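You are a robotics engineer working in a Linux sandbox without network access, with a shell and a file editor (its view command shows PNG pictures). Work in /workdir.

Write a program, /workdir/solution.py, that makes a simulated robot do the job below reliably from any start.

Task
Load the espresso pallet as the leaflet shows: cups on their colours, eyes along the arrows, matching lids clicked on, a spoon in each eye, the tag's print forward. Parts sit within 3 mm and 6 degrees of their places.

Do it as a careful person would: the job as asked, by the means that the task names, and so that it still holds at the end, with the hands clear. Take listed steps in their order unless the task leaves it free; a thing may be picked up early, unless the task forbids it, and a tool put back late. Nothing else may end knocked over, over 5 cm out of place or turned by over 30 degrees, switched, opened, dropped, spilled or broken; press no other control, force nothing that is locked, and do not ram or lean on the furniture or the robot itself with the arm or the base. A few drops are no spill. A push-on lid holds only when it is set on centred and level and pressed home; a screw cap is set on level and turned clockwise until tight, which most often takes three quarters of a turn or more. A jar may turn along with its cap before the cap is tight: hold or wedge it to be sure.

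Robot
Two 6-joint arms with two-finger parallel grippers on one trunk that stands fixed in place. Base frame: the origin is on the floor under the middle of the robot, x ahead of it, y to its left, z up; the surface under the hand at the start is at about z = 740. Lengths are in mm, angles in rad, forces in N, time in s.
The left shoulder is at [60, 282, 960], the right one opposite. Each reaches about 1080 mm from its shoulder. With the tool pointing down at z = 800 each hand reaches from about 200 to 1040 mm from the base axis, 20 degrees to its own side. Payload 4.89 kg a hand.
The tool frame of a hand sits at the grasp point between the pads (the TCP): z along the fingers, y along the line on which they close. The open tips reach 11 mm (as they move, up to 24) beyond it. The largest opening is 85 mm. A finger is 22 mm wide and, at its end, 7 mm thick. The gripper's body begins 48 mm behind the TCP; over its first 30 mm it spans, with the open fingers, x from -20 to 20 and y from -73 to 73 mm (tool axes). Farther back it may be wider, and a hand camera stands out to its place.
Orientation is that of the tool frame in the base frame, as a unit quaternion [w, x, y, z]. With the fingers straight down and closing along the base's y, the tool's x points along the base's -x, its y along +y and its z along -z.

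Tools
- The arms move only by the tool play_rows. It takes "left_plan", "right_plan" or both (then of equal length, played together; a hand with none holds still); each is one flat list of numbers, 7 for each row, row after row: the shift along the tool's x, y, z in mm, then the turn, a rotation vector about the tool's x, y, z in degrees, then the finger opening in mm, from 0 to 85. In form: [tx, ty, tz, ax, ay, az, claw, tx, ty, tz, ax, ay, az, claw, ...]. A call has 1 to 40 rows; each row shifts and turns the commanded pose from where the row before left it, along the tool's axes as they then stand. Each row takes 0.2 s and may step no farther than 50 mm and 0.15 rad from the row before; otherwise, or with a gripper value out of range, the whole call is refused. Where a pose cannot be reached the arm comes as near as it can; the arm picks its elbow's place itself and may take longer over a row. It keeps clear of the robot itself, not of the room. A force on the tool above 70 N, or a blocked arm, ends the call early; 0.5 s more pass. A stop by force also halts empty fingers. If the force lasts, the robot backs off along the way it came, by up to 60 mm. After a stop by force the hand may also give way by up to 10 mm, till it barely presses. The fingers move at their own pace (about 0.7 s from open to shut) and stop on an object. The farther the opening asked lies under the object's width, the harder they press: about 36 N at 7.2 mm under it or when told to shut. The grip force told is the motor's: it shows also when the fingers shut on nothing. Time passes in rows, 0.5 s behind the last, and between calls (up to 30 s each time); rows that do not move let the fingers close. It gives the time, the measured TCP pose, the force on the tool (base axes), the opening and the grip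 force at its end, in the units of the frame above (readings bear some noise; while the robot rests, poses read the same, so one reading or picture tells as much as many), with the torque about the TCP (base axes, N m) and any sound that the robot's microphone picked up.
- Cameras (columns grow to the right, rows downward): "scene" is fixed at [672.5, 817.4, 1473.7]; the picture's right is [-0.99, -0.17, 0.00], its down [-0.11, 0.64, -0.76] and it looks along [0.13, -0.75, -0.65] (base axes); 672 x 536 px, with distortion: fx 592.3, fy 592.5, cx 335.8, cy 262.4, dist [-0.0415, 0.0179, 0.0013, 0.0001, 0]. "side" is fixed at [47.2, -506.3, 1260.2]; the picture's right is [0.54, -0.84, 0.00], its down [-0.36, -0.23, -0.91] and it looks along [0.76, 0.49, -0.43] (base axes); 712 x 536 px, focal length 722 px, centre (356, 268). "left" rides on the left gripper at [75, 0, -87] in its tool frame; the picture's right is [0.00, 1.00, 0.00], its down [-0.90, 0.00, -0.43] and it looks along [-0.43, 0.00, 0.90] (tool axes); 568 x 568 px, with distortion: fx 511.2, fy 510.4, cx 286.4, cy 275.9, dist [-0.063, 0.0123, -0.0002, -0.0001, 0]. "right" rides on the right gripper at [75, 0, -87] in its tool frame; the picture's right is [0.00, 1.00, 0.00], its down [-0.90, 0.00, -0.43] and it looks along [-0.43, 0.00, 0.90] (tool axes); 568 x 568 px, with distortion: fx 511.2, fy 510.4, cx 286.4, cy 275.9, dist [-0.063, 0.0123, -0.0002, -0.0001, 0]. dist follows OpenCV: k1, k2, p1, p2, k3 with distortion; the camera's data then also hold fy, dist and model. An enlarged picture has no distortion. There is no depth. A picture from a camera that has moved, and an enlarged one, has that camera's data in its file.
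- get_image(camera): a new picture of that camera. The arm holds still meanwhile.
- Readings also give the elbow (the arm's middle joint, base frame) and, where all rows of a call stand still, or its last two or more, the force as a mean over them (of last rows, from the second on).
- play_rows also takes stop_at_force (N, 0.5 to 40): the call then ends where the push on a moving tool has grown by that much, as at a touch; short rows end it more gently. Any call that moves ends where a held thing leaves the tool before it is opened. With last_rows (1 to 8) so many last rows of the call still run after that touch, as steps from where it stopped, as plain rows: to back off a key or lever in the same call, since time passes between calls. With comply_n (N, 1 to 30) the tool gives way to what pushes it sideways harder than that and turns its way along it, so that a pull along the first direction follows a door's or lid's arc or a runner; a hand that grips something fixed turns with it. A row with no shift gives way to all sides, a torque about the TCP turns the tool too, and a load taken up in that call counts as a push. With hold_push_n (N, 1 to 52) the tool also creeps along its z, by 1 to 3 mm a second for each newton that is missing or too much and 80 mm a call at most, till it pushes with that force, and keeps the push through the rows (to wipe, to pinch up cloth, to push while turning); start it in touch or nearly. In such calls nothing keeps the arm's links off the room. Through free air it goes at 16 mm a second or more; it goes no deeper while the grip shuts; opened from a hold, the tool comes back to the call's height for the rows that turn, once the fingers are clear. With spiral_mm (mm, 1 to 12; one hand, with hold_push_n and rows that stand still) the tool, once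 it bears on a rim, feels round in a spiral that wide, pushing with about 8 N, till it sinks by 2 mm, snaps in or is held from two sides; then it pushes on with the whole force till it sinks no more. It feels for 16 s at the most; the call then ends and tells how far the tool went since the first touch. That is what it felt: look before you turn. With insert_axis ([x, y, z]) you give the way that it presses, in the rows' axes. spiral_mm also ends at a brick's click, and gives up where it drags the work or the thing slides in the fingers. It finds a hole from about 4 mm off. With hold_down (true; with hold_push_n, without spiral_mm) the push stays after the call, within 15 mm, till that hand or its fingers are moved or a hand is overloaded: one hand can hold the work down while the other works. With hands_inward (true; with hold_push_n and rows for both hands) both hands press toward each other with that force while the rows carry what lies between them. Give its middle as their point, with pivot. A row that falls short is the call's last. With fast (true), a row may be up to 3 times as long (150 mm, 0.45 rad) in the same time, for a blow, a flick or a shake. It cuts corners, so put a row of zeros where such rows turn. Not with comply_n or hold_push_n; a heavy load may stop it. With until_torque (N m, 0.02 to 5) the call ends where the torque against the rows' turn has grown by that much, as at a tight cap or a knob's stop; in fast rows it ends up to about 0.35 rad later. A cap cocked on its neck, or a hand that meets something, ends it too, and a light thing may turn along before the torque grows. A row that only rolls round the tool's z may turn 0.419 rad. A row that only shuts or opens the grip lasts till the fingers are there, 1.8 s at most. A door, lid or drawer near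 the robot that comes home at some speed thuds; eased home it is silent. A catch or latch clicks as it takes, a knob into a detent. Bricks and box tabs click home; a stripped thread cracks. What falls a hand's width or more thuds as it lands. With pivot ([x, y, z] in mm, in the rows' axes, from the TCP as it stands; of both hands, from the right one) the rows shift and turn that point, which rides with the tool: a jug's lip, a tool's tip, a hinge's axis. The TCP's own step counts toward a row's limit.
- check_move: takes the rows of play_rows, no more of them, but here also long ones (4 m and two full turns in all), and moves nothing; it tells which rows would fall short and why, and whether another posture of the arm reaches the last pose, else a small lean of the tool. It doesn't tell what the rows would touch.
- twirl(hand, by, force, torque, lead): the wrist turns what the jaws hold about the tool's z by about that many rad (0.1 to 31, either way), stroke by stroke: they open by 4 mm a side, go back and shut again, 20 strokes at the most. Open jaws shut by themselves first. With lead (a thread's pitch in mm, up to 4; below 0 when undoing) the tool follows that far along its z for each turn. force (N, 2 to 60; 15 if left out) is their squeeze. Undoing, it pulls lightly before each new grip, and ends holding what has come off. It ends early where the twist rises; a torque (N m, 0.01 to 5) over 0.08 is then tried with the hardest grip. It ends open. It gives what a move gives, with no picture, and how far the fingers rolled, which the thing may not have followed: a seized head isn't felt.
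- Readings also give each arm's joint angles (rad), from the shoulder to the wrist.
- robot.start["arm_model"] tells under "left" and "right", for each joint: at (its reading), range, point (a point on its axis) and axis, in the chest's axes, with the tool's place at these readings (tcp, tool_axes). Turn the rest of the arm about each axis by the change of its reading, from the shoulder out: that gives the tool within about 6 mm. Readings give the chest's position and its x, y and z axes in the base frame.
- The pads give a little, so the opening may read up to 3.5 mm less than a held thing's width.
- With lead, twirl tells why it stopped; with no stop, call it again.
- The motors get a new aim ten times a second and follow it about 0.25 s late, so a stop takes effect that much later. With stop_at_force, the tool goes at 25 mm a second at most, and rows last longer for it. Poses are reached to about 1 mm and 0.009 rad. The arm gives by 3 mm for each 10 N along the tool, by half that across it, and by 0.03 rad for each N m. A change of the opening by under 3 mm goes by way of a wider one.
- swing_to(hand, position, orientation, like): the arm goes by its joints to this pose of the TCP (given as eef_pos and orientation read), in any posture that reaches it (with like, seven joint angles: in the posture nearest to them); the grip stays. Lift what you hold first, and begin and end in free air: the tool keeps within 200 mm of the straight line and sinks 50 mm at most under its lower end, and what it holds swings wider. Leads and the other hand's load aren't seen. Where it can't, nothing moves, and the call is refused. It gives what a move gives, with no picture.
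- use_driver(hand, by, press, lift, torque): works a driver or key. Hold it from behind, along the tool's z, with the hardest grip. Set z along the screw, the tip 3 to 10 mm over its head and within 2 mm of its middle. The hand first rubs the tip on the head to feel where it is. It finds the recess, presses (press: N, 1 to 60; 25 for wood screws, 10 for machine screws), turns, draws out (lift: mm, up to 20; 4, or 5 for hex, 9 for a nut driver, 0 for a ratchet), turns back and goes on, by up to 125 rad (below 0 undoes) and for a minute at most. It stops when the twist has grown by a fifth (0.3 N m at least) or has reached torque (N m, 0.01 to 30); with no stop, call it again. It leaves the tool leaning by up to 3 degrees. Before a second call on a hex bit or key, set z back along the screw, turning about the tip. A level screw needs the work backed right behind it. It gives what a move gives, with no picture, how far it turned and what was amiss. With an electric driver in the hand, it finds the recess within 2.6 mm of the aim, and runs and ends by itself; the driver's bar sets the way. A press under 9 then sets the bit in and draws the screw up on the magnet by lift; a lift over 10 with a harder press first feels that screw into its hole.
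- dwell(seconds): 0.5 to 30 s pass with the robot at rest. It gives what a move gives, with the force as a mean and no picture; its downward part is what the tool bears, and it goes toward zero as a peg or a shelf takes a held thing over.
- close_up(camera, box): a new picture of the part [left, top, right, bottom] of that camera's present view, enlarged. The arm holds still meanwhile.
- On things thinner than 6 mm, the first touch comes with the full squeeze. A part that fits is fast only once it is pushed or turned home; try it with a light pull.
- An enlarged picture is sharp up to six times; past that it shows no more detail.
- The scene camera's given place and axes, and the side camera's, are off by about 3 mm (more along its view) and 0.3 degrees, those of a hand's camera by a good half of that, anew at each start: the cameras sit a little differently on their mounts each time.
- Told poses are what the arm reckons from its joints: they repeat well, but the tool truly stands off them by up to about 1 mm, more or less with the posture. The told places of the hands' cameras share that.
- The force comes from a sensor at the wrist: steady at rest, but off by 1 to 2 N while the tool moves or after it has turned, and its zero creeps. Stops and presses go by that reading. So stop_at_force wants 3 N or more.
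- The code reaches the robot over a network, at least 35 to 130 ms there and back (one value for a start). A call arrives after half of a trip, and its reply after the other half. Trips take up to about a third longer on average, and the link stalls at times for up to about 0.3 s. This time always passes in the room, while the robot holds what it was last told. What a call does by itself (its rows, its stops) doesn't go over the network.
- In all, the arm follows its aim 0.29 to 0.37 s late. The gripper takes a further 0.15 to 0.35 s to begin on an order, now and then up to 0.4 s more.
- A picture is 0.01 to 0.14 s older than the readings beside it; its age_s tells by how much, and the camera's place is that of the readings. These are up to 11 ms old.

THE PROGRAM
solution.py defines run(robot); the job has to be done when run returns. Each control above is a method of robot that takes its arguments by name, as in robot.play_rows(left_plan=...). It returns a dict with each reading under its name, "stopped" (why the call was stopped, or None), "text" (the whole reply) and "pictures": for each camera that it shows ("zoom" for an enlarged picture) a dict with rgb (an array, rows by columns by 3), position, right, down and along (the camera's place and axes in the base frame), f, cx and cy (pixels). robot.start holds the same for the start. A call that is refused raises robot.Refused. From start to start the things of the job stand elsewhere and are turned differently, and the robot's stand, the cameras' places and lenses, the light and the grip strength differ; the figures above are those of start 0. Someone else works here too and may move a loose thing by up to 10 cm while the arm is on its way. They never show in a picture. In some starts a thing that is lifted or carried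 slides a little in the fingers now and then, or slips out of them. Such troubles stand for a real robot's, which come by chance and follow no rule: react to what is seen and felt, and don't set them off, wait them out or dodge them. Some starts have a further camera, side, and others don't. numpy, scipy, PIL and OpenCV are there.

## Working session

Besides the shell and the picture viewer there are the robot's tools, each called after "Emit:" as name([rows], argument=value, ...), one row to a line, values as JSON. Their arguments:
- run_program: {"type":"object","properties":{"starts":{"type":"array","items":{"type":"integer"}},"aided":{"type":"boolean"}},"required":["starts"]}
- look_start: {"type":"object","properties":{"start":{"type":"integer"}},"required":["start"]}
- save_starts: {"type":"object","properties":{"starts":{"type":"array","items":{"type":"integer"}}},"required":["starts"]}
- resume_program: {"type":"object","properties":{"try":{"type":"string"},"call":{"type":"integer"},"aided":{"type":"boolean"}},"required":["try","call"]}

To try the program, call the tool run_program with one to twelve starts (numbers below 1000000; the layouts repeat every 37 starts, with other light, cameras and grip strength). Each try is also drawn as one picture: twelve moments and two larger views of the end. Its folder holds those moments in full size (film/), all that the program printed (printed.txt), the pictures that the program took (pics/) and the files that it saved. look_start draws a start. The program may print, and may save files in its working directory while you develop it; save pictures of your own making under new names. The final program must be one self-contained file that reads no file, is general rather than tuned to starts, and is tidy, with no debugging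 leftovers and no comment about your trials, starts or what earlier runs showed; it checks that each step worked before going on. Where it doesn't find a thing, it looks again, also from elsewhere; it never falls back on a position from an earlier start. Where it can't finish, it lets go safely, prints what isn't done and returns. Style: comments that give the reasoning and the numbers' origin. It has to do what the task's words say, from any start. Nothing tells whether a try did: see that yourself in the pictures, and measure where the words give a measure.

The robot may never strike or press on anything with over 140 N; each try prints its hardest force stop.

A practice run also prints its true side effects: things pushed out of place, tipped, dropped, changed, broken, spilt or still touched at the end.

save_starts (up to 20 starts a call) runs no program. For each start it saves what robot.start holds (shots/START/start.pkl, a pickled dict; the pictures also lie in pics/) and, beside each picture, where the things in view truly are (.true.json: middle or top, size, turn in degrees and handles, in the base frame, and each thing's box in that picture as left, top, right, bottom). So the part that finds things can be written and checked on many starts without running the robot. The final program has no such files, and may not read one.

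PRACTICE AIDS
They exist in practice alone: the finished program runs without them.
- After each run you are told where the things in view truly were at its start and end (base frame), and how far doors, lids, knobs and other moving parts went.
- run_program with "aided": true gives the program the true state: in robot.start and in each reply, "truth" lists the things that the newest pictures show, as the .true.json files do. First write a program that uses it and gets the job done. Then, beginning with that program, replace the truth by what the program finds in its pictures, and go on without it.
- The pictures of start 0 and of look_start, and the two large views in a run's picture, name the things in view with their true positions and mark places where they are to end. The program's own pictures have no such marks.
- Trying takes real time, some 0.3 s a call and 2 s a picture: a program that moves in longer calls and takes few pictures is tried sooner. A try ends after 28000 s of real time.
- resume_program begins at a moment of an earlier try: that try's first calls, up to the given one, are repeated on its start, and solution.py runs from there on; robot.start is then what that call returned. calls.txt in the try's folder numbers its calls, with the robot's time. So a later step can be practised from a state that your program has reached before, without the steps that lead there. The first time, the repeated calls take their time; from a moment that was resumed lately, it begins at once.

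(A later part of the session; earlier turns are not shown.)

```bash
cd /workdir && cat dev/p4_finding.py
```

```text
# ---------------------------------------------------------------- finding things

def camera_mount(picture):
    """How a hand camera sits off its told place, from where it shows the open fingertips."""
    view = View(picture)
    # Rounded corners put the outline this far from the tips as a true camera sees them.
    bias = shift(-0.9, 0.1, 0.3)
    found, share, _ = fit(view, tips_outline, view.tool @ bias, [3, 3, 3, 0, 0, 0], 5)
    return inv(CAMERA) @ bias @ inv(found) @ view.told if share > 0.5 else np.eye(4)


def marked(view, colour):
    """1 where a pixel bears the colour, 0 where not. Warm light tints the table up to 0.2."""
    return np.clip((view.tint(colour) - 0.22) / 0.2, 0, 1)


def find_pallet(view):
    """Look for the four green rings and the slot in a plan of the table, then fit the outline."""
    step, xs, ys = 2, np.arange(450, 1200, 2), np.arange(-450, 450, 2)
    points = grid(xs, ys, [PLATE_HEIGHT + RING_HEIGHT / 2])
    pixels = view.project(points).reshape(len(xs), len(ys), 2).astype(np.float32)
    plan = cv2.remap(marked(view, "green"), pixels, None, cv2.INTER_LINEAR)
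    span = np.arange(-120, 121, step)
    best = 0.35, None
    for yaw in range(-30, 31, 3):
        p = apply(turn(Z, -yaw), grid(span, span, [5]))
        green = SLOT.distance(p) < 0
        for centre in RINGS.values():
            green |= np.abs(length(p[:, :2] - centre) - RING_RADII[1] + 2) < 4
        scores = cv2.matchTemplate(plan, green.reshape(len(span), -1).astype(np.float32),
                                   cv2.TM_CCOEFF_NORMED)
        i, j = np.unravel_index(scores.argmax(), scores.shape)
        if scores[i, j] > best[0]:
            best = scores[i, j], shift(xs[i] + 120, ys[j] + 120, PLATE_HEIGHT) @ turn(Z, yaw)
    if best[1] is None:
        return None
    found, share, count = fit(view, pallet_outline, best[1], [6, 6, 0, 0, 0, 3], 7, own=PALLET)
    return found if share > 0.5 and count > 100 else None


def find_leaflet(view, bench):
    """Try places for the stand behind the board and fit the white sheet's outline from there."""
    def brightness_step(frame):
        points, _, outward, _ = visible_edges(view, leaflet_outline, frame, (), ())
        inner, outer = (view.colours(apply(frame, points + d * outward)).min(1) for d in (-8, 8))
        return np.minimum(np.log((inner + 0.02) / (outer + 0.02)), 0.4).sum()

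    places = [bench.pallet @ shift(x, y, TABLE_TOP) @ turn(Z, yaw) for x in range(140, 330, 12)
              for y in range(-120, 121, 12) for yaw in range(-16, 17, 4)]
    fits = [fit(view, leaflet_outline, place, [15, 15, 0, 0, 0, 4], 16)
            for place in sorted(places, key=brightness_step)[-3:]]
    found, share, _ = max(fits, key=lambda result: result[1] * result[2])
    return found if share > 0.45 else None


def grown(mask, pixels):
    size = 2 * int(round(pixels)) + 1
    return cv2.dilate(mask, cv2.getStructuringElement(cv2.MORPH_ELLIPSE, (size, size)))


def silhouette(view, kind, frame, corner, size):
    """Where in a window a cup or lid shows its colour, and where there should be none of it."""
    def filled(*points):
        canvas = np.zeros(size, np.uint8)
        paint(canvas, view.project(apply(frame, np.vstack(points))) - corner, 1)
        return canvas

    body = either = filled(SHAPES[kind][0].corners())
    weights = body
    if kind == "cup":
        low, high = (circle(CUP_BODY.radius(z), z, 24) for z in BAND)
        foot, rim = circle(CUP_FOOT, 0, 24), circle(CUP_RIM, CUP_HEIGHT, 24)
        eye = apply(inv(frame), view.eye) - CUP_HEIGHT * Z
        if eye[2] > 0:
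            # The inside is grey. Seen from within 40 degrees of the axis the glossy wall pales
            # as well, and little but the thin rim keeps its colour.
            inside = filled(circle(CUP_RIM - CUP_WALL, CUP_HEIGHT, 24))
            either = (body & ~filled(low, rim) | filled(high, rim)) & ~inside
            weights = np.maximum(either * np.clip((angle(eye, Z) - 22) / 18, 0, 1),
                                 filled(rim) & ~inside)
        else:
            weights = either = body & ~filled(foot, high) | filled(foot, low)
    # Blur spreads colour by a pixel or two, and the pose is only a guess.
    scale = view.scale(frame[:3, 3])
    blank = grown(body, 2 + 7 * scale) & ~grown(either, 1.5 + 1.2 * scale)
    return weights.astype(np.float32), blank.astype(np.float32)


def window(image, centre, half):
    move = np.float32([[1, 0, half - centre[0]], [0, 1, half - centre[1]]])
    return cv2.warpAffine(image, move, (2 * half + 1,) * 2)


def best_spot(view, scores, frame, middle):
    """The best of the scores for shifts in the picture, and the pose moved on its level by that."""
    row, column = np.unravel_index(scores.argmax(), scores.shape)
    pixel = view.project(middle) + (column, row) - len(scores) // 2
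    return scores[row, column], pose(view.on_level(pixel, middle[2]) - middle) @ frame


def best_overlap(view, part, frame, hidden, play):
    """How well the colour's pixels fill a pose's silhouette, and the pose moved to the best spot.

    The silhouette may move by play pixels. A full match scores 1; colour beside it counts against.
    """
    middle = apply(frame, MIDDLES[part.kind])
    half = int(min(50 * view.scale(middle), 250))
    centre = np.round(view.project(middle))
    colour, blank = silhouette(view, part.kind, frame, centre - half, (2 * half + 1,) * 2)
    seen = window(1 - hidden, centre, half + play)
    found = window(marked(view, part.colour), centre, half + play) * seen
    scores = ((cv2.matchTemplate(grown(found, view.scale(middle)), colour, cv2.TM_CCORR)
               - 2 * cv2.matchTemplate(found, blank, cv2.TM_CCORR))
              / (0.7 * cv2.matchTemplate(seen, colour, cv2.TM_CCORR) + 0.3 * colour.sum() + 1))
    return best_spot(view, scores, frame, middle)


# A cup stands, lies on its wall (which slopes by 7 degrees) or leans on its eye.
ATTITUDES = {"cup": [[np.eye(4)]] + [[turn(Z, yaw) @ turn(Y, lean) @ turn(Z, roll)
                                      for yaw in ALL_ROUND] for lean, roll in ((83, 180), (57, 0))],
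             "lid": [[np.eye(4)]]}


def refit(view, part, frame, doubt, reach, others=(), axes=None):
    """Fit a part's outline: its pose, and the share of the outline that was found."""
    own = SHAPES[part.kind][:None if part.eye_seen else 1]
    # The lid's creases are about 1 mm apart and blur into one below 2 pixels to the millimetre.
    detail = lid_creases if part.kind == "lid" and view.scale(frame[:3, 3]) > 2 else None
    found, share, count = fit(view, part_outline(part, frame), frame, doubt, reach,
                              MIDDLES[part.kind], own, others, axes, detail)
    if part.kind in ("cup", "lid"):
        # The outline is round, so any turn about the part's own axis is no more than drift.
        found = pose(found[:3, 3], aligned(frame, found[:3, 2])[:3, :3])
    return found, share * min(count / (25 if part.kind == "spoon" else 40), 1)


def settle(view, bench, part, frame, others):
    """Fit a cup or lid that rests on the bench, so that what lies below gives its height."""
    middle = MIDDLES[part.kind]
    frame, _ = refit(view, part, frame, [8, 8, 4, 8, 8, 8], 6, others)
    way = unit(apply(frame, middle) - view.eye)
    leaning = frame
    for _ in range(2):
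        leaning, share = refit(view, part, bench.set_down(part.kind, leaning, way),
                               [4, 4, 0.5, 4, 4, 4], 2, others)
    leaning = bench.set_down(part.kind, leaning, way)
    if tilt(leaning) > 20:
        return leaning, share
    level = bench.set_down(part.kind, aligned(frame, Z, middle), way)
    level, level_share = refit(view, part, level, [4, 4, 0, 0, 0, 0], 3, others)
    # A slight lean needs an edge to lean on; elsewhere only a clearly better fit speaks for it.
    foot = apply(leaning, circle(SHAPES[part.kind][0].radii[0] + 2, 0, 16))
    handicap = -0.03 if np.ptp(bench.level(foot)) > 0 else 0.12
    if tilt(leaning) > 4 and share > level_share + handicap:
        return leaning, share
    return level, level_share


def sureness(view, part, frame, share, others):
    """From 0 to 1: how well both the outline and the colour bear out a pose."""
    hidden = view.cover(view.fingers + [solid for solid in others if length(
        solid.centre - view.eye) < length(apply(frame, MIDDLES[part.kind]) - view.eye)])
    return share * max(best_overlap(view, part, frame, hidden.astype(np.float32), 1)[0], 0)


def explain(view, bench, part, point, play):
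    """The pose near a point that best explains the colour there, and how sure it is."""
    others = bench.fittings + bench.loose_solids(part)
    hidden = view.cover(view.fingers).astype(np.float32)
    way, best = unit(point - view.eye), (0.0, None)
    for family in ATTITUDES[part.kind]:
        frames = [bench.set_down(part.kind, pose(point) @ attitude @ inv(pose(MIDDLES[part.kind])),
                                 way) for attitude in family]
        score, frame = max((best_overlap(view, part, frame, hidden, play) for frame in frames),
                           key=lambda match: match[0])
        if score > 0.35:
            frame = bench.set_down(part.kind, frame, way)
            frame, share = settle(view, bench, part, frame, others)
            best = max(best, (sureness(view, part, frame, share, others), frame),
                       key=lambda find: find[0])
    return best


def spot(view, bench, colour):
    """Search a picture for this colour's cup and lid: a list of (sureness, part, pose)."""
    seen = (marked(view, colour) * (1 - view.cover(view.fingers)) > 0.5).astype(np.uint8)
    level = bench.pallet[2, 3]
    # Growing the patches joins a cup's two halves across its 8 mm band.
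    count, labels = cv2.connectedComponents(
        grown(seen, min(5 * view.scale(view.on_level(view.centre, level)), 25)))
    finds = []
    for label in range(1, count):
        pixels = np.argwhere((labels == label) & (seen > 0))[:, ::-1]
        point = view.on_level(pixels.mean(0), level)
        scale = view.scale(point)
        extent = np.ptp(pixels, axis=0).max()
        # An arrow, 26 mm long, is too small for a part; and the leaflet only shows parts.
        if (extent < 32 * scale or bench.floors[0].distance(point) > 80
                or any(solid.hides(point[None], view.eye)[0] for solid in bench.stand())):
            continue
        play = int(max(extent / 2, 30 * scale))
        rivals = [(part, *explain(view, bench, part, point, play))
                  for part in (bench.cups[colour], bench.lids[colour])]
        part, sure, frame = max(rivals, key=lambda rival: rival[1])
        if sure > 0:
            # Half a lid may pass for a cup, and a place that proved empty gives way to others.
            whole = view.shows(apply(frame, MIDDLES[part.kind]), border=20 * scale)[0]
            refuted = part.missed is not None and length(frame[:3, 3] - part.missed) < 20
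            finds.append((sure * (1 if whole and not refuted else 0.7), part, frame))
    return finds


def turn_to_eye(view, frame, others, yaws=range(0, 360, 3)):
    """Turn a cup about its axis till its eye lies on the picture's edges; tell if it was seen.

    Missing edges count against a turn, so an eye that shows nowhere is taken to be hidden.
    """
    own, reach = SHAPES["cup"], max(1.6 * view.scale(frame[:3, 3]), 2.5)
    evidence = []
    for yaw in yaws:
        share, count = support(view, eye_outline, frame @ turn(Z, yaw), own, others, reach)
        evidence.append((share - 0.42) * count)
    frame = frame @ turn(Z, yaws[int(np.argmax(evidence))])
    found, share, count = fit(view, eye_outline, frame, [0.2, 0.2, 0.4, 0, 0, 4], 1.5,
                              own=own, others=others, axes=frame)
    return frame @ turn(Z, heading(inv(frame) @ found)), share > 0.6 and count >= 12


def fit_lidded(view, cup, lid, others):
    """The pose of a cup in its ring with its lid on, and whether its eye was seen.

    The lid hides most of the cup, so the lid gives the place and the eye the turn.
    """
    frame, share = refit(view, lid, cup.frame @ shift(0, 0, LID_SEAT), [2, 2, 1, 0, 0, 0], 4, others)
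    if share < 0.4:
        return cup.frame, False
    return turn_to_eye(view, frame @ shift(0, 0, -LID_SEAT), others + lid.solids(frame),
                       np.arange(-15, 15.1, 1.5))


def fit_pallet(view, bench, others):
    """The pallet as this view has it. Errors of arm and camera cancel in one view."""
    found, share, count = fit(view, pallet_outline, bench.pallet, [2, 2, 0, 0, 0, 0.15], 3,
                              own=PALLET, others=others)
    return found if share > 0.4 and count >= 25 else bench.pallet


def see_eye(view, bench, colour, more=()):
    """The pose of a lidded cup, refined so as to suit its eye rather than its lid."""
    cup, lid = bench.cups[colour], bench.lids[colour]
    others = bench.obstacles(cup, lid) + list(more)
    frame, seen = fit_lidded(view, cup, lid, others)
    found, _, _ = fit(view, eye_outline, frame, [0.4, 0.4, 0, 0, 0, 1], 0.8,
                      own=SHAPES["cup"], others=others + lid.solids())
    return found if seen else frame, seen


def in_slot(view, bench, spoon, frame, more=()):
    """A spoon's pose moved to where this view has the holder or the eye that goes with it."""
    place = min((bench.pallet @ place for place in SPOON_PLACES),
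                key=lambda place: length((place - frame)[:3, 3]))
    if length((place - frame)[:3, 3]) < 10:
        slot, share, _ = fit(view, holder_outline, place, [1.5, 1.5, 0.5, 0, 0, 0.3], 2,
                             others=bench.loose_solids() + list(more))
        slot = slot if share > 0.5 else place
    else:
        place, = bench.goals(spoon)
        slot = see_eye(view, bench, spoon.colour, more)[0] @ SPOON_SEAT
    return slot @ turn(Z, heading(inv(place) @ frame))


def to_tip(view, frame):
    """A held spoon's pose, moved along its flat side till the handle ends where it is seen to.

    The camera sees only the handle's narrow side. Its long edges say nothing of this move, and
    the slot behind its end offers stronger edges than the end does. So this walks down the
    handle and takes the first clear change of colour.
    """
    eye = apply(inv(frame), view.eye)
    side, zs = 3 * np.sign(eye[0]), np.arange(14, -8, -0.25)
    points = apply(frame, grid([side], [-0.3, 0, 0.3, -2.2, 2.2], zs))
    root = np.sqrt(view.colours(points) + 0.01).reshape(5, -1, 3)
    inner = root[:3].mean(0)
    change, contrast = length(inner[8:] - inner[:-8]), length(root[3:] - inner).mean(0)
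    for k in range(8, len(change) - 1):
        if change[k] > max(0.06, 0.4 * contrast[k], change[k - 1], change[k + 1]):
            # Against a ground of its own grey the handle doesn't show; the change is the ground's.
            if contrast[k - 8:k].min() < 0.06:
                break
            # The line of sight touches the end, which is a half circle.
            touch = np.array([side, 0, zs[k + 4] - 3])
            normal = unit(np.cross(Y, eye - touch - 3 * Z)) * np.sign(side)
            return frame @ shift((normal @ touch - 3) / normal[0], 0, 0)
    return frame


# ---------------------------------------------------------------- finding what has fallen

# A spoon lies on a face or, tipped 7 degrees by its bowl, on its edge. The tag lies or stands.
FALLEN = {"spoon": [turn(X, 88), turn(X, 83) @ turn(Z, 90)], "tag": [turn(Y, 90), np.eye(4)]}


def strange_edges(view, bench, part):
    """The directions of all edges that the known bench doesn't explain, as doubled angles.

    Doubling makes light on dark and dark on light the same: steel shows as either.
    """
    root = np.sqrt(view.image + 0.01)
    slope = (cv2.Sobel(root, -1, 1, 0) + 1j * cv2.Sobel(root, -1, 0, 1)) / 4
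    field = (slope ** 2).sum(-1)
    field /= np.abs(field) + 0.03 ** 2
    known = view.cover(view.fingers + bench.fittings + bench.stand() + bench.loose_solids(part))
    for floor in bench.floors:
        for points, *_ in box_edges(floor, view.eye, "any", 10):
            ahead = points[view.local(points)[:, 2] > 50]
            cv2.polylines(known, [np.int32(view.project(ahead))], False, 1)
    scale = view.scale(view.on_level(view.centre, bench.pallet[2, 3]))
    field *= 1 - grown(known, 2 * scale)
    return cv2.GaussianBlur(np.float32(np.dstack([field.real, field.imag])), (0, 0), 0.6 * scale)


def best_edges(view, field, part, frame, play):
    """As best_overlap, for a part without a colour: how well its outline lies along the edges.

    An edge that runs on past the part's ends is a shadow's or the table's, and counts against.
    """
    middle = apply(frame, MIDDLES[part.kind])
    half, centre = int(105 * view.scale(middle)), np.round(view.project(middle))
    edges = part_outline(part, frame)(apply(inv(frame), view.eye))
    points, tangents = (np.vstack([edge[k] for edge in edges]) for k in range(2))
    pattern = np.zeros((2 * half + 1, 2 * half + 1, 2), np.float32)
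    for step, weight in ((0, 1), (-62, -0.5), (62, -0.5)):
        placed = frame @ pose(step * (Z if part.kind == "spoon" else Y))
        pixels = view.project(apply(placed, points))
        along = unit(view.project(apply(placed, points + 0.2 * tangents)) - pixels) @ (1, 1j)
        doubled = -weight * along ** 2 / len(along)
        columns, rows = np.clip(np.round(pixels - centre + half).astype(int), 0, 2 * half).T
        np.add.at(pattern, (rows, columns), np.column_stack([doubled.real, doubled.imag]))
    scores = cv2.matchTemplate(window(field, centre, half + int(play * view.scale(middle))),
                               pattern, cv2.TM_CCORR)
    return best_spot(view, scores, frame, middle)


def spot_fallen(view, bench, part, points):
    """Search 50 mm round each point for a spoon or the tag: how sure the best find is, its pose."""
    field, middle = strange_edges(view, bench, part), MIDDLES[part.kind]
    others, best = bench.obstacles(part), (0.0, None)
    for point in points:
        for attitude in FALLEN[part.kind]:
            height = bench.level(point) - apply(attitude, skin(part.kind) - middle)[:, 2].min()
            frames = [shift(*point[:2], height) @ turn(Z, yaw) @ attitude @ inv(pose(middle))
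                      for yaw in range(0, 360 if part.kind == "spoon" else 180, 6)]
            score, frame = max((best_edges(view, field, part, frame, 50) for frame in frames),
                               key=lambda match: match[0])
            if score > 0.15:
                frame, share = refit(view, part, frame, [4, 4, 8, 10, 10, 6], 3, others)
                sure = share * best_edges(view, field, part, frame, 1)[0]
                best = max(best, (sure, frame), key=lambda find: find[0])
    return best


def refind_fallen(view, bench, part):
    """Fit a fallen part anew. The last picture left its distance and its slope open."""
    field, others = strange_edges(view, bench, part), bench.obstacles(part)
    sight = aligned(np.eye(4), part.middle() - part.seen_from)
    finds = []
    for farther in (0, -8, 8, -18, 18):
        for roll in (0, 90, 270) if part.kind == "spoon" else (0,):
            start = pose(farther * sight[:3, 2]) @ part.frame @ turn(Z, roll)
            frame, share = refit(view, part, start, [1, 1, 6, 10, 10, 2], 5, others, sight)
            # Nothing lies under the table's top or the board's; the plate stands on feet.
            if all(floor.distance(apply(frame, MIDDLES[part.kind])) > -3 for floor in bench.floors[:2]):
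                finds.append((share * best_edges(view, field, part, frame, 1)[0], frame))
    return max(finds, key=lambda find: find[0], default=(0.0, None))


def read_tag(view, frame):
    """A fallen tag's pose with its faces and its top told apart by the print.

    The upper line is the longer one. A tag that shows its blank back has fallen forward.
    """
    if apply(inv(frame), view.eye)[0] > 0:
        frame = frame @ turn(Z, 180)
    points = grid([-1.5], np.arange(-21, 21.1, 0.5), np.arange(4, 32.1, 0.5))
    grey = view.colours(apply(frame, points)).min(1)
    ink = grey > 1.25 * np.median(grey) + 0.05
    ends = ink & (np.abs(points[:, 1]) > 13)
    if ends.mean() > 0.012 and 0.04 < ink.mean() < 0.35:
        upright = points[ends, 2].mean() > points[ink, 2].mean()
    else:
        frame = frame @ turn(Z, 180)
        upright = frame[2, 2] > frame[0, 2] / 2
    return frame if upright else frame @ shift(0, 0, TAG.high[2]) @ turn(X, 180)


def see_offered(view, part, tool, grip):
    """Fit a part in the other hand, which could hardly see how it slopes or which way it faces."""
    fingers = [solid.at(tool) for solid in finger_solids(grip.width)]
    tips = tool @ shift(0, 0, tip_depth(grip.width))
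    starts = [tips @ turn(Y, slope) @ inv(tips) @ tool @ inv(grip.tool) @ turn(Z, flip)
              for slope in (0, -7, 7) for flip in ((0, 180) if part.kind == "spoon" else (0,))]
    return max((refit(view, part, start, [1.5, 1.5, 3, 2, 5, 1], 4, fingers, tool) for start in starts),
               key=lambda find: find[1])


def best_side(bench, part, first_eye):
    """From which side, in degrees round it, a second look shows the most of a fallen part."""
    points, middle = apply(part.frame, skin(part.kind)), part.middle()
    way = middle - SHOULDER * (1, np.sign(middle[1]), 1)

    def worth(aside):
        eye = middle + apply(turn(Z, np.degrees(np.arctan2(way[1], way[0])) + aside), (-110, 0, 190))
        hidden = np.any([solid.hides(points, eye) for solid in bench.obstacles(part)], 0)
        return min(angle(eye - middle, first_eye - middle), 25) / 25 - 2 * hidden.mean() - abs(aside) / 500

    return max((0, 40, -40, 80, -80), key=worth)
```

```bash
cd /workdir && cat dev/p5_planning.py
```

```text
# ---------------------------------------------------------------- the arms

SIDES = {"left": 1, "right": -1}
SHOULDER = np.array([60.0, 420.0, 960.0])
UPPER_ARM, FOREARM, WRIST_OFFSET, WRIST_LINK, TOOL_LENGTH = 425.0, 392.0, 134.0, 100.0, 242.0


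def arm_axes(side, azimuth, pitch):
    """The arm plane's outward direction, its inward normal, and the wrist link's direction."""
    c, s = np.cos(azimuth)[..., None], np.sin(azimuth)[..., None]
    out = c * X + s * Y
    pitch = np.asarray(pitch)[..., None]
    return out, side * (s * X - c * Y), np.cos(pitch) * out - np.sin(pitch) * Z


def posture(side, tools):
    """Azimuth, shoulder, elbow, wrist pitch, swing and roll for tool poses, with the elbow up."""
    x, z = tools[..., :3, 0], tools[..., :3, 2]
    wrist = tools[..., :3, 3] - TOOL_LENGTH * z - SHOULDER * (1, side, 1)
    span = np.maximum(length(wrist[..., :2]), WRIST_OFFSET)
    azimuth = np.arctan2(wrist[..., 1], wrist[..., 0]) + side * np.arcsin(WRIST_OFFSET / span)
    out, inward, _ = arm_axes(side, azimuth, 0)
    pitch = np.arctan2(-(z * out).sum(-1), -z[..., 2])
    link = arm_axes(side, azimuth, pitch)[2]
    joint = wrist - WRIST_LINK * link
    far, high = (joint * out).sum(-1), joint[..., 2]
    bend = (far ** 2 + high ** 2 - UPPER_ARM ** 2 - FOREARM ** 2) / (2 * UPPER_ARM * FOREARM)
    elbow = np.arccos(np.clip(bend, -1, 1))
    shoulder = np.arctan2(far, high) - np.arctan2(FOREARM * np.sin(elbow),
                                                  UPPER_ARM + FOREARM * np.cos(elbow))
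    swing = np.arccos(np.clip((z * inward).sum(-1), -1, 1))
    roll = np.arctan2((np.cross(x, link) * z).sum(-1), -(link * x).sum(-1))
    return np.stack([azimuth, shoulder, elbow, pitch, swing, roll], -1)


def skeleton(side, joints):
    """The tool pose of one posture, and balls (x, y, z, radius) over forearm and wrist."""
    azimuth, shoulder, elbow, pitch, swing, roll = joints
    out, inward, link = arm_axes(side, azimuth, pitch)
    bend = SHOULDER * (1, side, 1) + UPPER_ARM * (np.sin(shoulder) * out + np.cos(shoulder) * Z)
    end = bend + FOREARM * (np.sin(shoulder + elbow) * out + np.cos(shoulder + elbow) * Z)
    joint = end + WRIST_OFFSET * inward
    wrist = joint + WRIST_LINK * link
    z = np.cos(swing) * inward - np.sin(swing) * (np.sin(pitch) * out + np.cos(pitch) * Z)
    x = -np.cos(roll) * link - np.sin(roll) * np.cross(z, link)
    centres = [bend, (bend + 3 * end) / 4, end, (end + joint) / 2, joint, joint - 30 * link, wrist]
    return (pose(wrist + TOOL_LENGTH * z, np.column_stack([x, np.cross(z, x), z])),
            np.column_stack([centres, np.full(len(centres), 62.0)]))


def strain(side, tools):
    """How awkward tool poses are for an arm; infinite near a joint's end or a singular pose."""
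    azimuth, _, elbow, _, swing, roll = np.moveaxis(posture(side, tools), -1, 0)
    lean = np.degrees(np.arccos(np.clip(-tools[..., 2, 2], -1, 1)))
    # The roll ends at 3.05 rad, and with the elbow at 0.3 rad only 9 mm of reach are left.
    fine = ((elbow > 0.3) & (elbow < 2.6) & (np.abs(swing - np.pi / 2) < 1.1)
            & (np.abs(roll) < 2.95) & (np.abs(azimuth) < 1.3) & (lean < 56))
    cost = ((lean / 35) ** 2 + (np.maximum(0.65 - elbow, 0) / 0.3) ** 2 + 0.03 * roll ** 2
            + 0.3 * azimuth ** 2)
    return np.where(fine, cost, np.inf)


def raised(tool, height):
    return shift(0, 0, height) @ tool


def within_reach(side, tool):
    """The pose, drawn toward the shoulder as far as it takes to leave the elbow bent."""
    while (joints := posture(side, tool))[2] < 0.3:
        tool = pose(-3 * arm_axes(side, joints[0], 0)[0] - 0.5 * Z) @ tool
    return tool


# ---------------------------------------------------------------- room to move

def surface_points(solid, spacing=7.0):
    if solid.radii:
        heights = np.linspace(solid.low[2], solid.high[2], 5)
        points = np.vstack([circle(solid.radius(z), z, 20) for z in heights])
    else:
        points = grid(*(np.linspace(a, b, int(np.ceil((b - a) / spacing)) + 1)
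                        for a, b in zip(solid.low, solid.high)))
    return apply(solid.frame, points)


def as_balls(points, radius=0.0):
    return np.column_stack([points, np.full(len(points), radius)])


@functools.lru_cache(None)
def hand_balls(opening):
    """The hand as balls in the tool frame: fingers, links, palm, body, cable box and camera."""
    fingers = [surface_points(solid, spacing)
               for solid, spacing in zip(finger_solids(opening), (8, 10, 17) * 2)]
    return np.vstack([as_balls(np.vstack(fingers)),
                      as_balls(grid([0], np.linspace(-52, 52, 7), [-68, -88]), 22),
                      as_balls(grid([0], [0], [-110, -140, -170, -200]), 44),
                      [(-36, 0, -101, 28), (52, 0, -108, 20), (80, 0, -99, 28)]])


def placed(frame, balls):
    return np.column_stack([apply(frame, balls[:, :3]), balls[:, 3]])


def arm_balls(side, tool, opening, load=None):
    """The whole arm's balls in the base frame; load holds more of them in the tool frame."""
    balls = hand_balls(round(opening))
    balls = balls if load is None else np.vstack([balls, load])
    return np.vstack([placed(tool, balls), skeleton(side, posture(side, tool))[1]])


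def rest_pose(side):
    """Where a hand waits: drawn back, and on the right clear of the wall."""
    return shift(*((300, 350) if side > 0 else (330, -305)), 1040) @ DOWN


@functools.lru_cache(None)
def resting_arm(side):
    """An arm at its rest as an obstacle, with 20 mm to spare."""
    balls = arm_balls(side, rest_pose(side), 85)
    return [Ball(*ball) for ball in balls[balls[:, 3] > 0] + (0, 0, 0, 20)]


def as_solids(balls, tool, opening):
    """A hand or a whole arm as an obstacle to the other."""
    return ([Ball(*ball) for ball in balls if ball[3] > 0]
            + [solid.at(tool) for solid in finger_solids(opening)])


def clearance(balls, solids, enough=25.0):
    """The least gap between balls and solids, up to enough."""
    least = enough
    for solid in solids:
        near = balls[length(balls[:, :3] - solid.centre) - balls[:, 3] < solid.reach + least]
        if len(near):
            least = min(least, (solid.distance(near[:, :3]) - near[:, 3]).min())
    return least


def route(side, start, end, opening, load, solids, floor, via=()):
    """Tool poses from start to end: straight up, across by the joints, straight down.

    The way across is the lowest that clears the solids and keeps everything above floor. Points
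    in via bend it sideways.
    """
    near = length((end - start)[:2, 3]) < 25 and length(rotation_vector(inv(start) @ end)) < 0.3
    corners = np.array([start[:3, 3], *via, end[:3, 3]])[:, :2]
    run = np.concatenate([[0], np.cumsum(length(np.diff(corners, axis=0)))])
    best = 3, None
    for level in min(start[2, 3], end[2, 3]) + np.arange(0, 330, 15):
        a, b = (posture(side, within_reach(side, raised(tool, max(level - tool[2, 3], 0))))
                for tool in (start, end))
        # Every other pose becomes a row, which may be 50 mm and 0.15 rad long.
        rows = int(max(np.hypot(run[-1], (end - start)[2, 3]) / 40, np.abs(b - a).max() / 0.12)) + 1
        shares = np.linspace(0, 1, 2 * rows + 1)
        way = np.array([skeleton(side, a + share * (b - a))[0] for share in shares])
        if len(via):
            way[1:-1, :2, 3] = np.transpose([np.interp(shares[1:-1] * run[-1], run, values)
                                             for values in corners.T])
        way = [within_reach(side, tool) for tool in way]
        balls = np.vstack([arm_balls(side, tool, opening, load) for tool in way])
        gap = clearance(balls, solids)
        if near and gap > 2:
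            return [end, end]
        gap = min(gap, (balls[:, 2] - balls[:, 3]).min() - floor)
        if gap > best[0]:
            # The arm lags and would cut the corners, so it waits a row at each.
            best = gap, way[:1] + way[::2] + way[-1:] + [end]
        if gap >= 14:
            break
    return best[1]


def viewpoints(side, target, distance, pitch, aside=0):
    """Tool poses that look at a point, the best first; aside walks round it, in degrees."""
    way = target - SHOULDER * (1, side, 1)
    azimuth = np.degrees(np.arctan2(way[1], way[0]))
    # The fingers fill the picture's lower corners, so the target goes 4 degrees above its middle.
    sight = inv(CAMERA @ turn(X, 4) @ shift(0, 0, distance))
    options = [(more + abs(round_) / 2, turn(Z, azimuth + aside + round_) @ turn(Y, -pitch - more))
               for more in range(0, 50, 5) for round_ in (0, -20, 20, -40, 40)]
    tools = [pose(target) @ rotation @ DOWN @ pose(rotation=CAMERA[:3, :3])
             @ turn(X, 4) @ sight for _, rotation in sorted(options, key=lambda pair: pair[0])]
    return [tool for tool in tools if strain(side, tool) < 4]


# ---------------------------------------------------------------- grips

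# Grips are approached from this far above, which also draws a spoon out of its 44 mm holder.
HOVER = 54.0
# The lid leaves the fingers no room to take a spoon all the way: it slides the last bit alone.
DROP = {"spoon": 17.0}
Grip = collections.namedtuple("Grip", "tool width opening cost")
Move = collections.namedtuple("Move", "hand grip end final")


def pinch(azimuth, pitch, top, depth, width, opening, cost=0.0):
    """A grip across a part's axis at height top, whose pads reach at most depth below that.

    The hand is pitched about the line on which it closes. The contact then moves toward the
    pad's lower corner, so as to stay 7 mm or more inside both of the edges that meet there.
    """
    c, s = np.cos(np.radians(pitch)), abs(np.sin(np.radians(pitch)))
    if abs(pitch) <= 60:
        from_side = min(11, max(11 - 4 * abs(pitch) / 45, depth / (c + s)))
        from_tip = (depth - from_side * s) / c
    else:
        from_side, from_tip = min(depth, 11), 11
    contact = shift(np.sign(pitch) * (11 - from_side), 0, tip_depth(width) - from_tip)
    tool = turn(Z, azimuth) @ shift(0, 0, top) @ turn(Y, -pitch) @ DOWN @ inv(contact)
    return Grip(tool, width, opening, cost)


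def both_ways(*pitches):
    return (0,) + pitches + tuple(-pitch for pitch in pitches)


GRIPS = {
    # By the rim: 9 mm deep passes over the eye, 16 mm deep leaves more room for error. The steep
    # pitches are for a cup that lies on its side.
    "cup": [pinch(azimuth, pitch, CUP_HEIGHT, depth, 2 * CUP_RIM, 72, cost)
            for azimuth in ALL_ROUND for depth, cost in ((16, 0), (9.2, 0.6))
            for pitch in both_ways(10, 20, 30, 38, 45, 68, 83, 98, 113)],
    # By the skirt, with the pads 1.5 mm over the lid's lower edge, or more where it leans.
    "lid": [pinch(azimuth, pitch, LID_SKIRT, depth, 2 * LID_RADIUS, 76, cost)
            for azimuth in ALL_ROUND for depth, cost in ((9, 0), (7, 0.8))
            for pitch in both_ways(8, 16, 24, 32, 40)],
    "spoon": [pinch(azimuth, pitch, 70, 21.5, 4.8, 20)
              for azimuth in (0, 180) for pitch in both_ways(5, 10, 15, 20, 25, 30, 35, 40)],
    "tag": [pinch(azimuth, pitch, 36, 20, 50, 66)
            for azimuth in (0, 180) for pitch in both_ways(10, 20, 30, 40)]}


def crowding(bench, part, frame, hand, grip, obstacles, least=2.4):
    """The cost of how near a grip and its approach come to things; infinite if they may touch."""
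    shut, opened = (arm_balls(SIDES[hand], frame @ grip.tool, opening)
                    for opening in (grip.width, grip.opening))
    if clearance(np.vstack([shut, opened]), bench.floors, 1) < least / 3:
        return np.inf
    balls = np.vstack([shut] + [opened + (0, 0, height, 0) for height in (0, 10, 22, 36, HOVER)])
    if part.kind == "cup":
        # An eye that hasn't been seen may be anywhere round the band.
        eye = [EYE, EYE_NECK] if part.eye_seen else [cone((42, EYE_TOP), (45, 45))]
        obstacles = obstacles + [solid.at(frame) for solid in eye]
    gap = clearance(balls, obstacles + resting_arm(-SIDES[hand]), 9)
    return np.inf if gap < least else ((9 - gap) / 5) ** 2


def cheapest_way(costs, goal_count):
    """The (place, choice) pairs of the cheapest way from place 0 to a goal, in up to four moves.

    costs holds what each choice of hand and grip costs at each place: start, goals, stops.
    """
    places = np.arange(len(costs))
    to_go = np.where((places > 0) & (places <= goal_count), 0, np.inf)
    stages, best, least = [], None, np.inf
    # One more move counts as much as two rather awkward grips.
    while len(stages) < 4 and least > 4 * (len(stages) + 1):
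        ends = costs + to_go[:, None]
        totals = costs + ends.min(0) + 4
        stages.append((totals.argmin(1), ends.argmin(0)))
        if totals[0].min() < least:
            best, least = list(stages), totals[0].min()
        to_go = np.where(places > goal_count, totals.min(1), np.inf)
    way, place = [], 0
    for choice_at, end_of in reversed(best or []):
        choice = choice_at[place]
        way += [(place, choice), (end_of[choice], choice)]
        place = end_of[choice]
    return way


def plan_move(bench, part, start, held=None):
    """The first move on a part's way from start to its place, or None if there is no way.

    A part that is held, by the hand and the grip given, keeps those for this move.
    Reach is worked out for every choice at once. Room is slow to work out, so that is done only
    for the way that leads so far, and what is untested counts for more as the search goes on.
    """
    choices = [held] * bool(held) + [(hand, grip) for hand in SIDES for grip in GRIPS[part.kind]]
    goals, stops = bench.goals(part), bench.stops(part, start)
    frames = np.array([start] + [raised(goal, DROP.get(part.kind, 0)) for goal in goals] + stops)
    tools = frames[:, None] @ np.array([grip.tool for _, grip in choices])
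    sides = np.array([SIDES[hand] for hand, _ in choices])
    costs = np.tile([float(grip.cost) for _, grip in choices], (len(frames), 1))
    costs += bench.wariness(sides, tools)
    for side in SIDES.values():
        some = tools[:, sides == side]
        costs[:, sides == side] += np.maximum(strain(side, some), strain(side, raised(some, HOVER)))
    untested, surcharge, obstacles = np.isfinite(costs), 0.0, bench.obstacles(part)
    if held:
        costs[0], costs[0, 0], untested[0] = np.inf, 0, False
    while way := cheapest_way(costs + surcharge * untested, len(goals)):
        if not any(untested[pair] for pair in way):
            place, choice = way[1]
            return Move(*choices[choice], frames[place], len(way) == 2)
        for place, choice in (pair for pair in way if untested[pair]):
            costs[place, choice] += crowding(bench, part, frames[place], *choices[choice], obstacles)
            untested[place, choice] = False
            if np.isinf(costs[place, choice]):
                break
        else:
            surcharge += 0.03
    return None


def plan_press(bench, lid):
    """The best hand and tool pose for pressing on the middle of a lid with shut fingers."""
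    presses = [Grip(turn(Z, azimuth) @ shift(0, 0, LID_DOT) @ turn(Y, -pitch) @ DOWN
                    @ shift(-11 * np.sign(pitch), 0, -tip_depth(0)), 0, 0, 0)
               for azimuth in range(0, 360, 45) for pitch in both_ways(15, 30, 40)]
    options = [(strain(side, lid.frame @ press.tool) + strain(side, raised(lid.frame @ press.tool, HOVER))
                + crowding(bench, lid, lid.frame, hand, press, bench.obstacles(lid)), hand, press.tool)
               for hand, side in SIDES.items() for press in presses]
    return min(options, key=lambda option: option[0])[1:]


# ---------------------------------------------------------------- taking up what has fallen

# Grips on a fallen part: where the pads' middle goes, the line they close on, the width and the
# cost. The cheap ones leave the part's top to the other hand; the rest only get it into the open.
FloorGrip = collections.namedtuple("FloorGrip", "point axis width cost")
FLOOR_GRIPS = {
    "spoon": [FloorGrip(z * Z, X, 6, cost) for z, cost in ((29, 0), (21, 0.5), (10, 1))]
    + [FloorGrip(57 * Z, X, 19, 4), FloorGrip(35 * Z, Z, 70, 5)],
    "tag": [FloorGrip(z * Z, Y, 50, cost) for z, cost in ((0, 0), (-5, 1), (18, 4), (38, 4.5))]
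    + [FloorGrip(18 * Z + y * Y, Z, 36, 4.5) for y in (0, -25, 25)]}


def floor_grip(bench, part, where, yaw, pitch):
    """A grip from above on a fallen part, with the tips down on what it lies on."""
    point, line = apply(part.frame, where.point), part.frame[:3, :3] @ where.axis
    if part.kind == "spoon" and where.axis is X:
        line = np.cross(Z, part.frame[:3, 2])
    opening, tip = where.width + 11, tip_depth(where.width)
    tool = (pose(point) @ turn(Z, np.degrees(np.arctan2(-line[0], line[1])) + yaw)
            @ turn(Y, -pitch) @ DOWN @ shift(-7 * np.sign(pitch), 0, -tip))
    corners = apply(tool, grid([-11, 11], [-opening / 2 - 7, opening / 2 + 7], [tip]))
    rise = max((bench.level(corners) + 1 - corners[:, 2]).max(), -16)
    cost = where.cost + abs(pitch) / 8 + 0.5 * (yaw % 180 > 0)
    # Two pictures give the part's height to about 5 mm. Tips any higher would close over it.
    if rise > 9 or abs(unit(line)[2]) > 0.5:
        cost = np.inf
    return Grip(inv(part.frame) @ raised(tool, rise), where.width, opening, cost)


def plan_floor_grip(bench, part):
    """The best hand for a floor grip with the grip's place, yaw and pitch; None if none has room."""
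    best, obstacles = (np.inf, None), bench.obstacles(part)
    for where in FLOOR_GRIPS[part.kind]:
        # The closing pads turn a thin handle that lies askew between them.
        for yaw in (0, 180, 12, 192, -12, 168) if where.width < 10 else (0, 180):
            for pitch in both_ways(15, 30):
                grip = floor_grip(bench, part, where, yaw, pitch)
                tool = part.frame @ grip.tool
                for hand, side in SIDES.items():
                    cost = (grip.cost + bench.wariness(side, tool)
                            + max(strain(side, tool), strain(side, raised(tool, HOVER))))
                    if cost < best[0]:
                        cost += crowding(bench, part, part.frame, hand, grip, obstacles)
                        best = min(best, (cost, (hand, where, yaw, pitch)), key=lambda pair: pair[0])
    return best[1]


def squared(tool, point, axis):
    """A grip as the closing pads leave it: centred on a point and along an axis of the part."""
    turned = tool @ turn(X, -90)
    way = axis if axis @ tool[:3, 1] > 0 else -axis
    tool = aligned(turned, way, apply(inv(turned), point)) @ turn(X, 90)
    return tool @ shift(0, apply(inv(tool), point)[1], 0)


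# How far back along its fingers a hand waits before a hand-over and withdraws after it.
STAND_OFF = 120.0


def backed(tool, distance):
    return tool @ shift(0, 0, -distance)


def hands_clear(grip, other):
    """Whether two grips on one part leave each other room, also while the hands come and go."""
    balls = np.vstack([placed(backed(other.tool, back), hand_balls(other.opening)) for back in (0, 30, 60)])
    tools = [backed(grip.tool, back) for back in (0, 30, 60)]
    return all(clearance(balls, as_solids(placed(tool, hand_balls(grip.opening)), tool, grip.opening)) > 2
               for tool in tools)


def plan_meeting(bench, part, hand, grip):
    """Where a hand best passes a part to the other: its tool pose and the other's grip, or None.

    Neither hand can point sideways, so they lean 45 degrees each and form a V.
    """
    side, options = SIDES[hand], []
    # Over open board, should the part fall again.
    places = np.vstack([grid([-130], np.arange(-100, 151, 50), [125]), grid([-50, 0], [-200, 200], [125])])
    vees = np.array([bench.pallet @ pose(place) @ turn(Z, yaw) @ turn(Y, -pitch)
                     for place in places for yaw in range(-45, 46, 15) for pitch in (0, 15)])
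    for other in GRIPS[part.kind]:
        mine, theirs = grip.tool[:3, 2], other.tool[:3, 2]
        if theirs[2] < -0.999 and 60 < angle(mine, theirs) < 110 and hands_clear(grip, other):
            up, left = -unit(mine + theirs), side * unit(theirs - mine)
            frames = vees @ inv(pose(MIDDLES[part.kind], np.column_stack([np.cross(left, up), left, up])))
            costs = sum(strain(side, backed(frames @ grip.tool, back))
                        + strain(-side, backed(frames @ other.tool, back)) for back in (0, STAND_OFF))
            options += [(cost, frame, other) for cost, frame in zip(costs, frames) if np.isfinite(cost)]
    for _, frame, other in sorted(options, key=lambda option: option[0]):
        balls = np.vstack([arm_balls(whose, backed(frame @ hold.tool, back), hold.opening)
                           for whose, hold in ((side, grip), (-side, other)) for back in (0, STAND_OFF)])
        if clearance(balls, bench.obstacles(part) + bench.floors) > 20:
            return frame @ grip.tool, other
    return None
```

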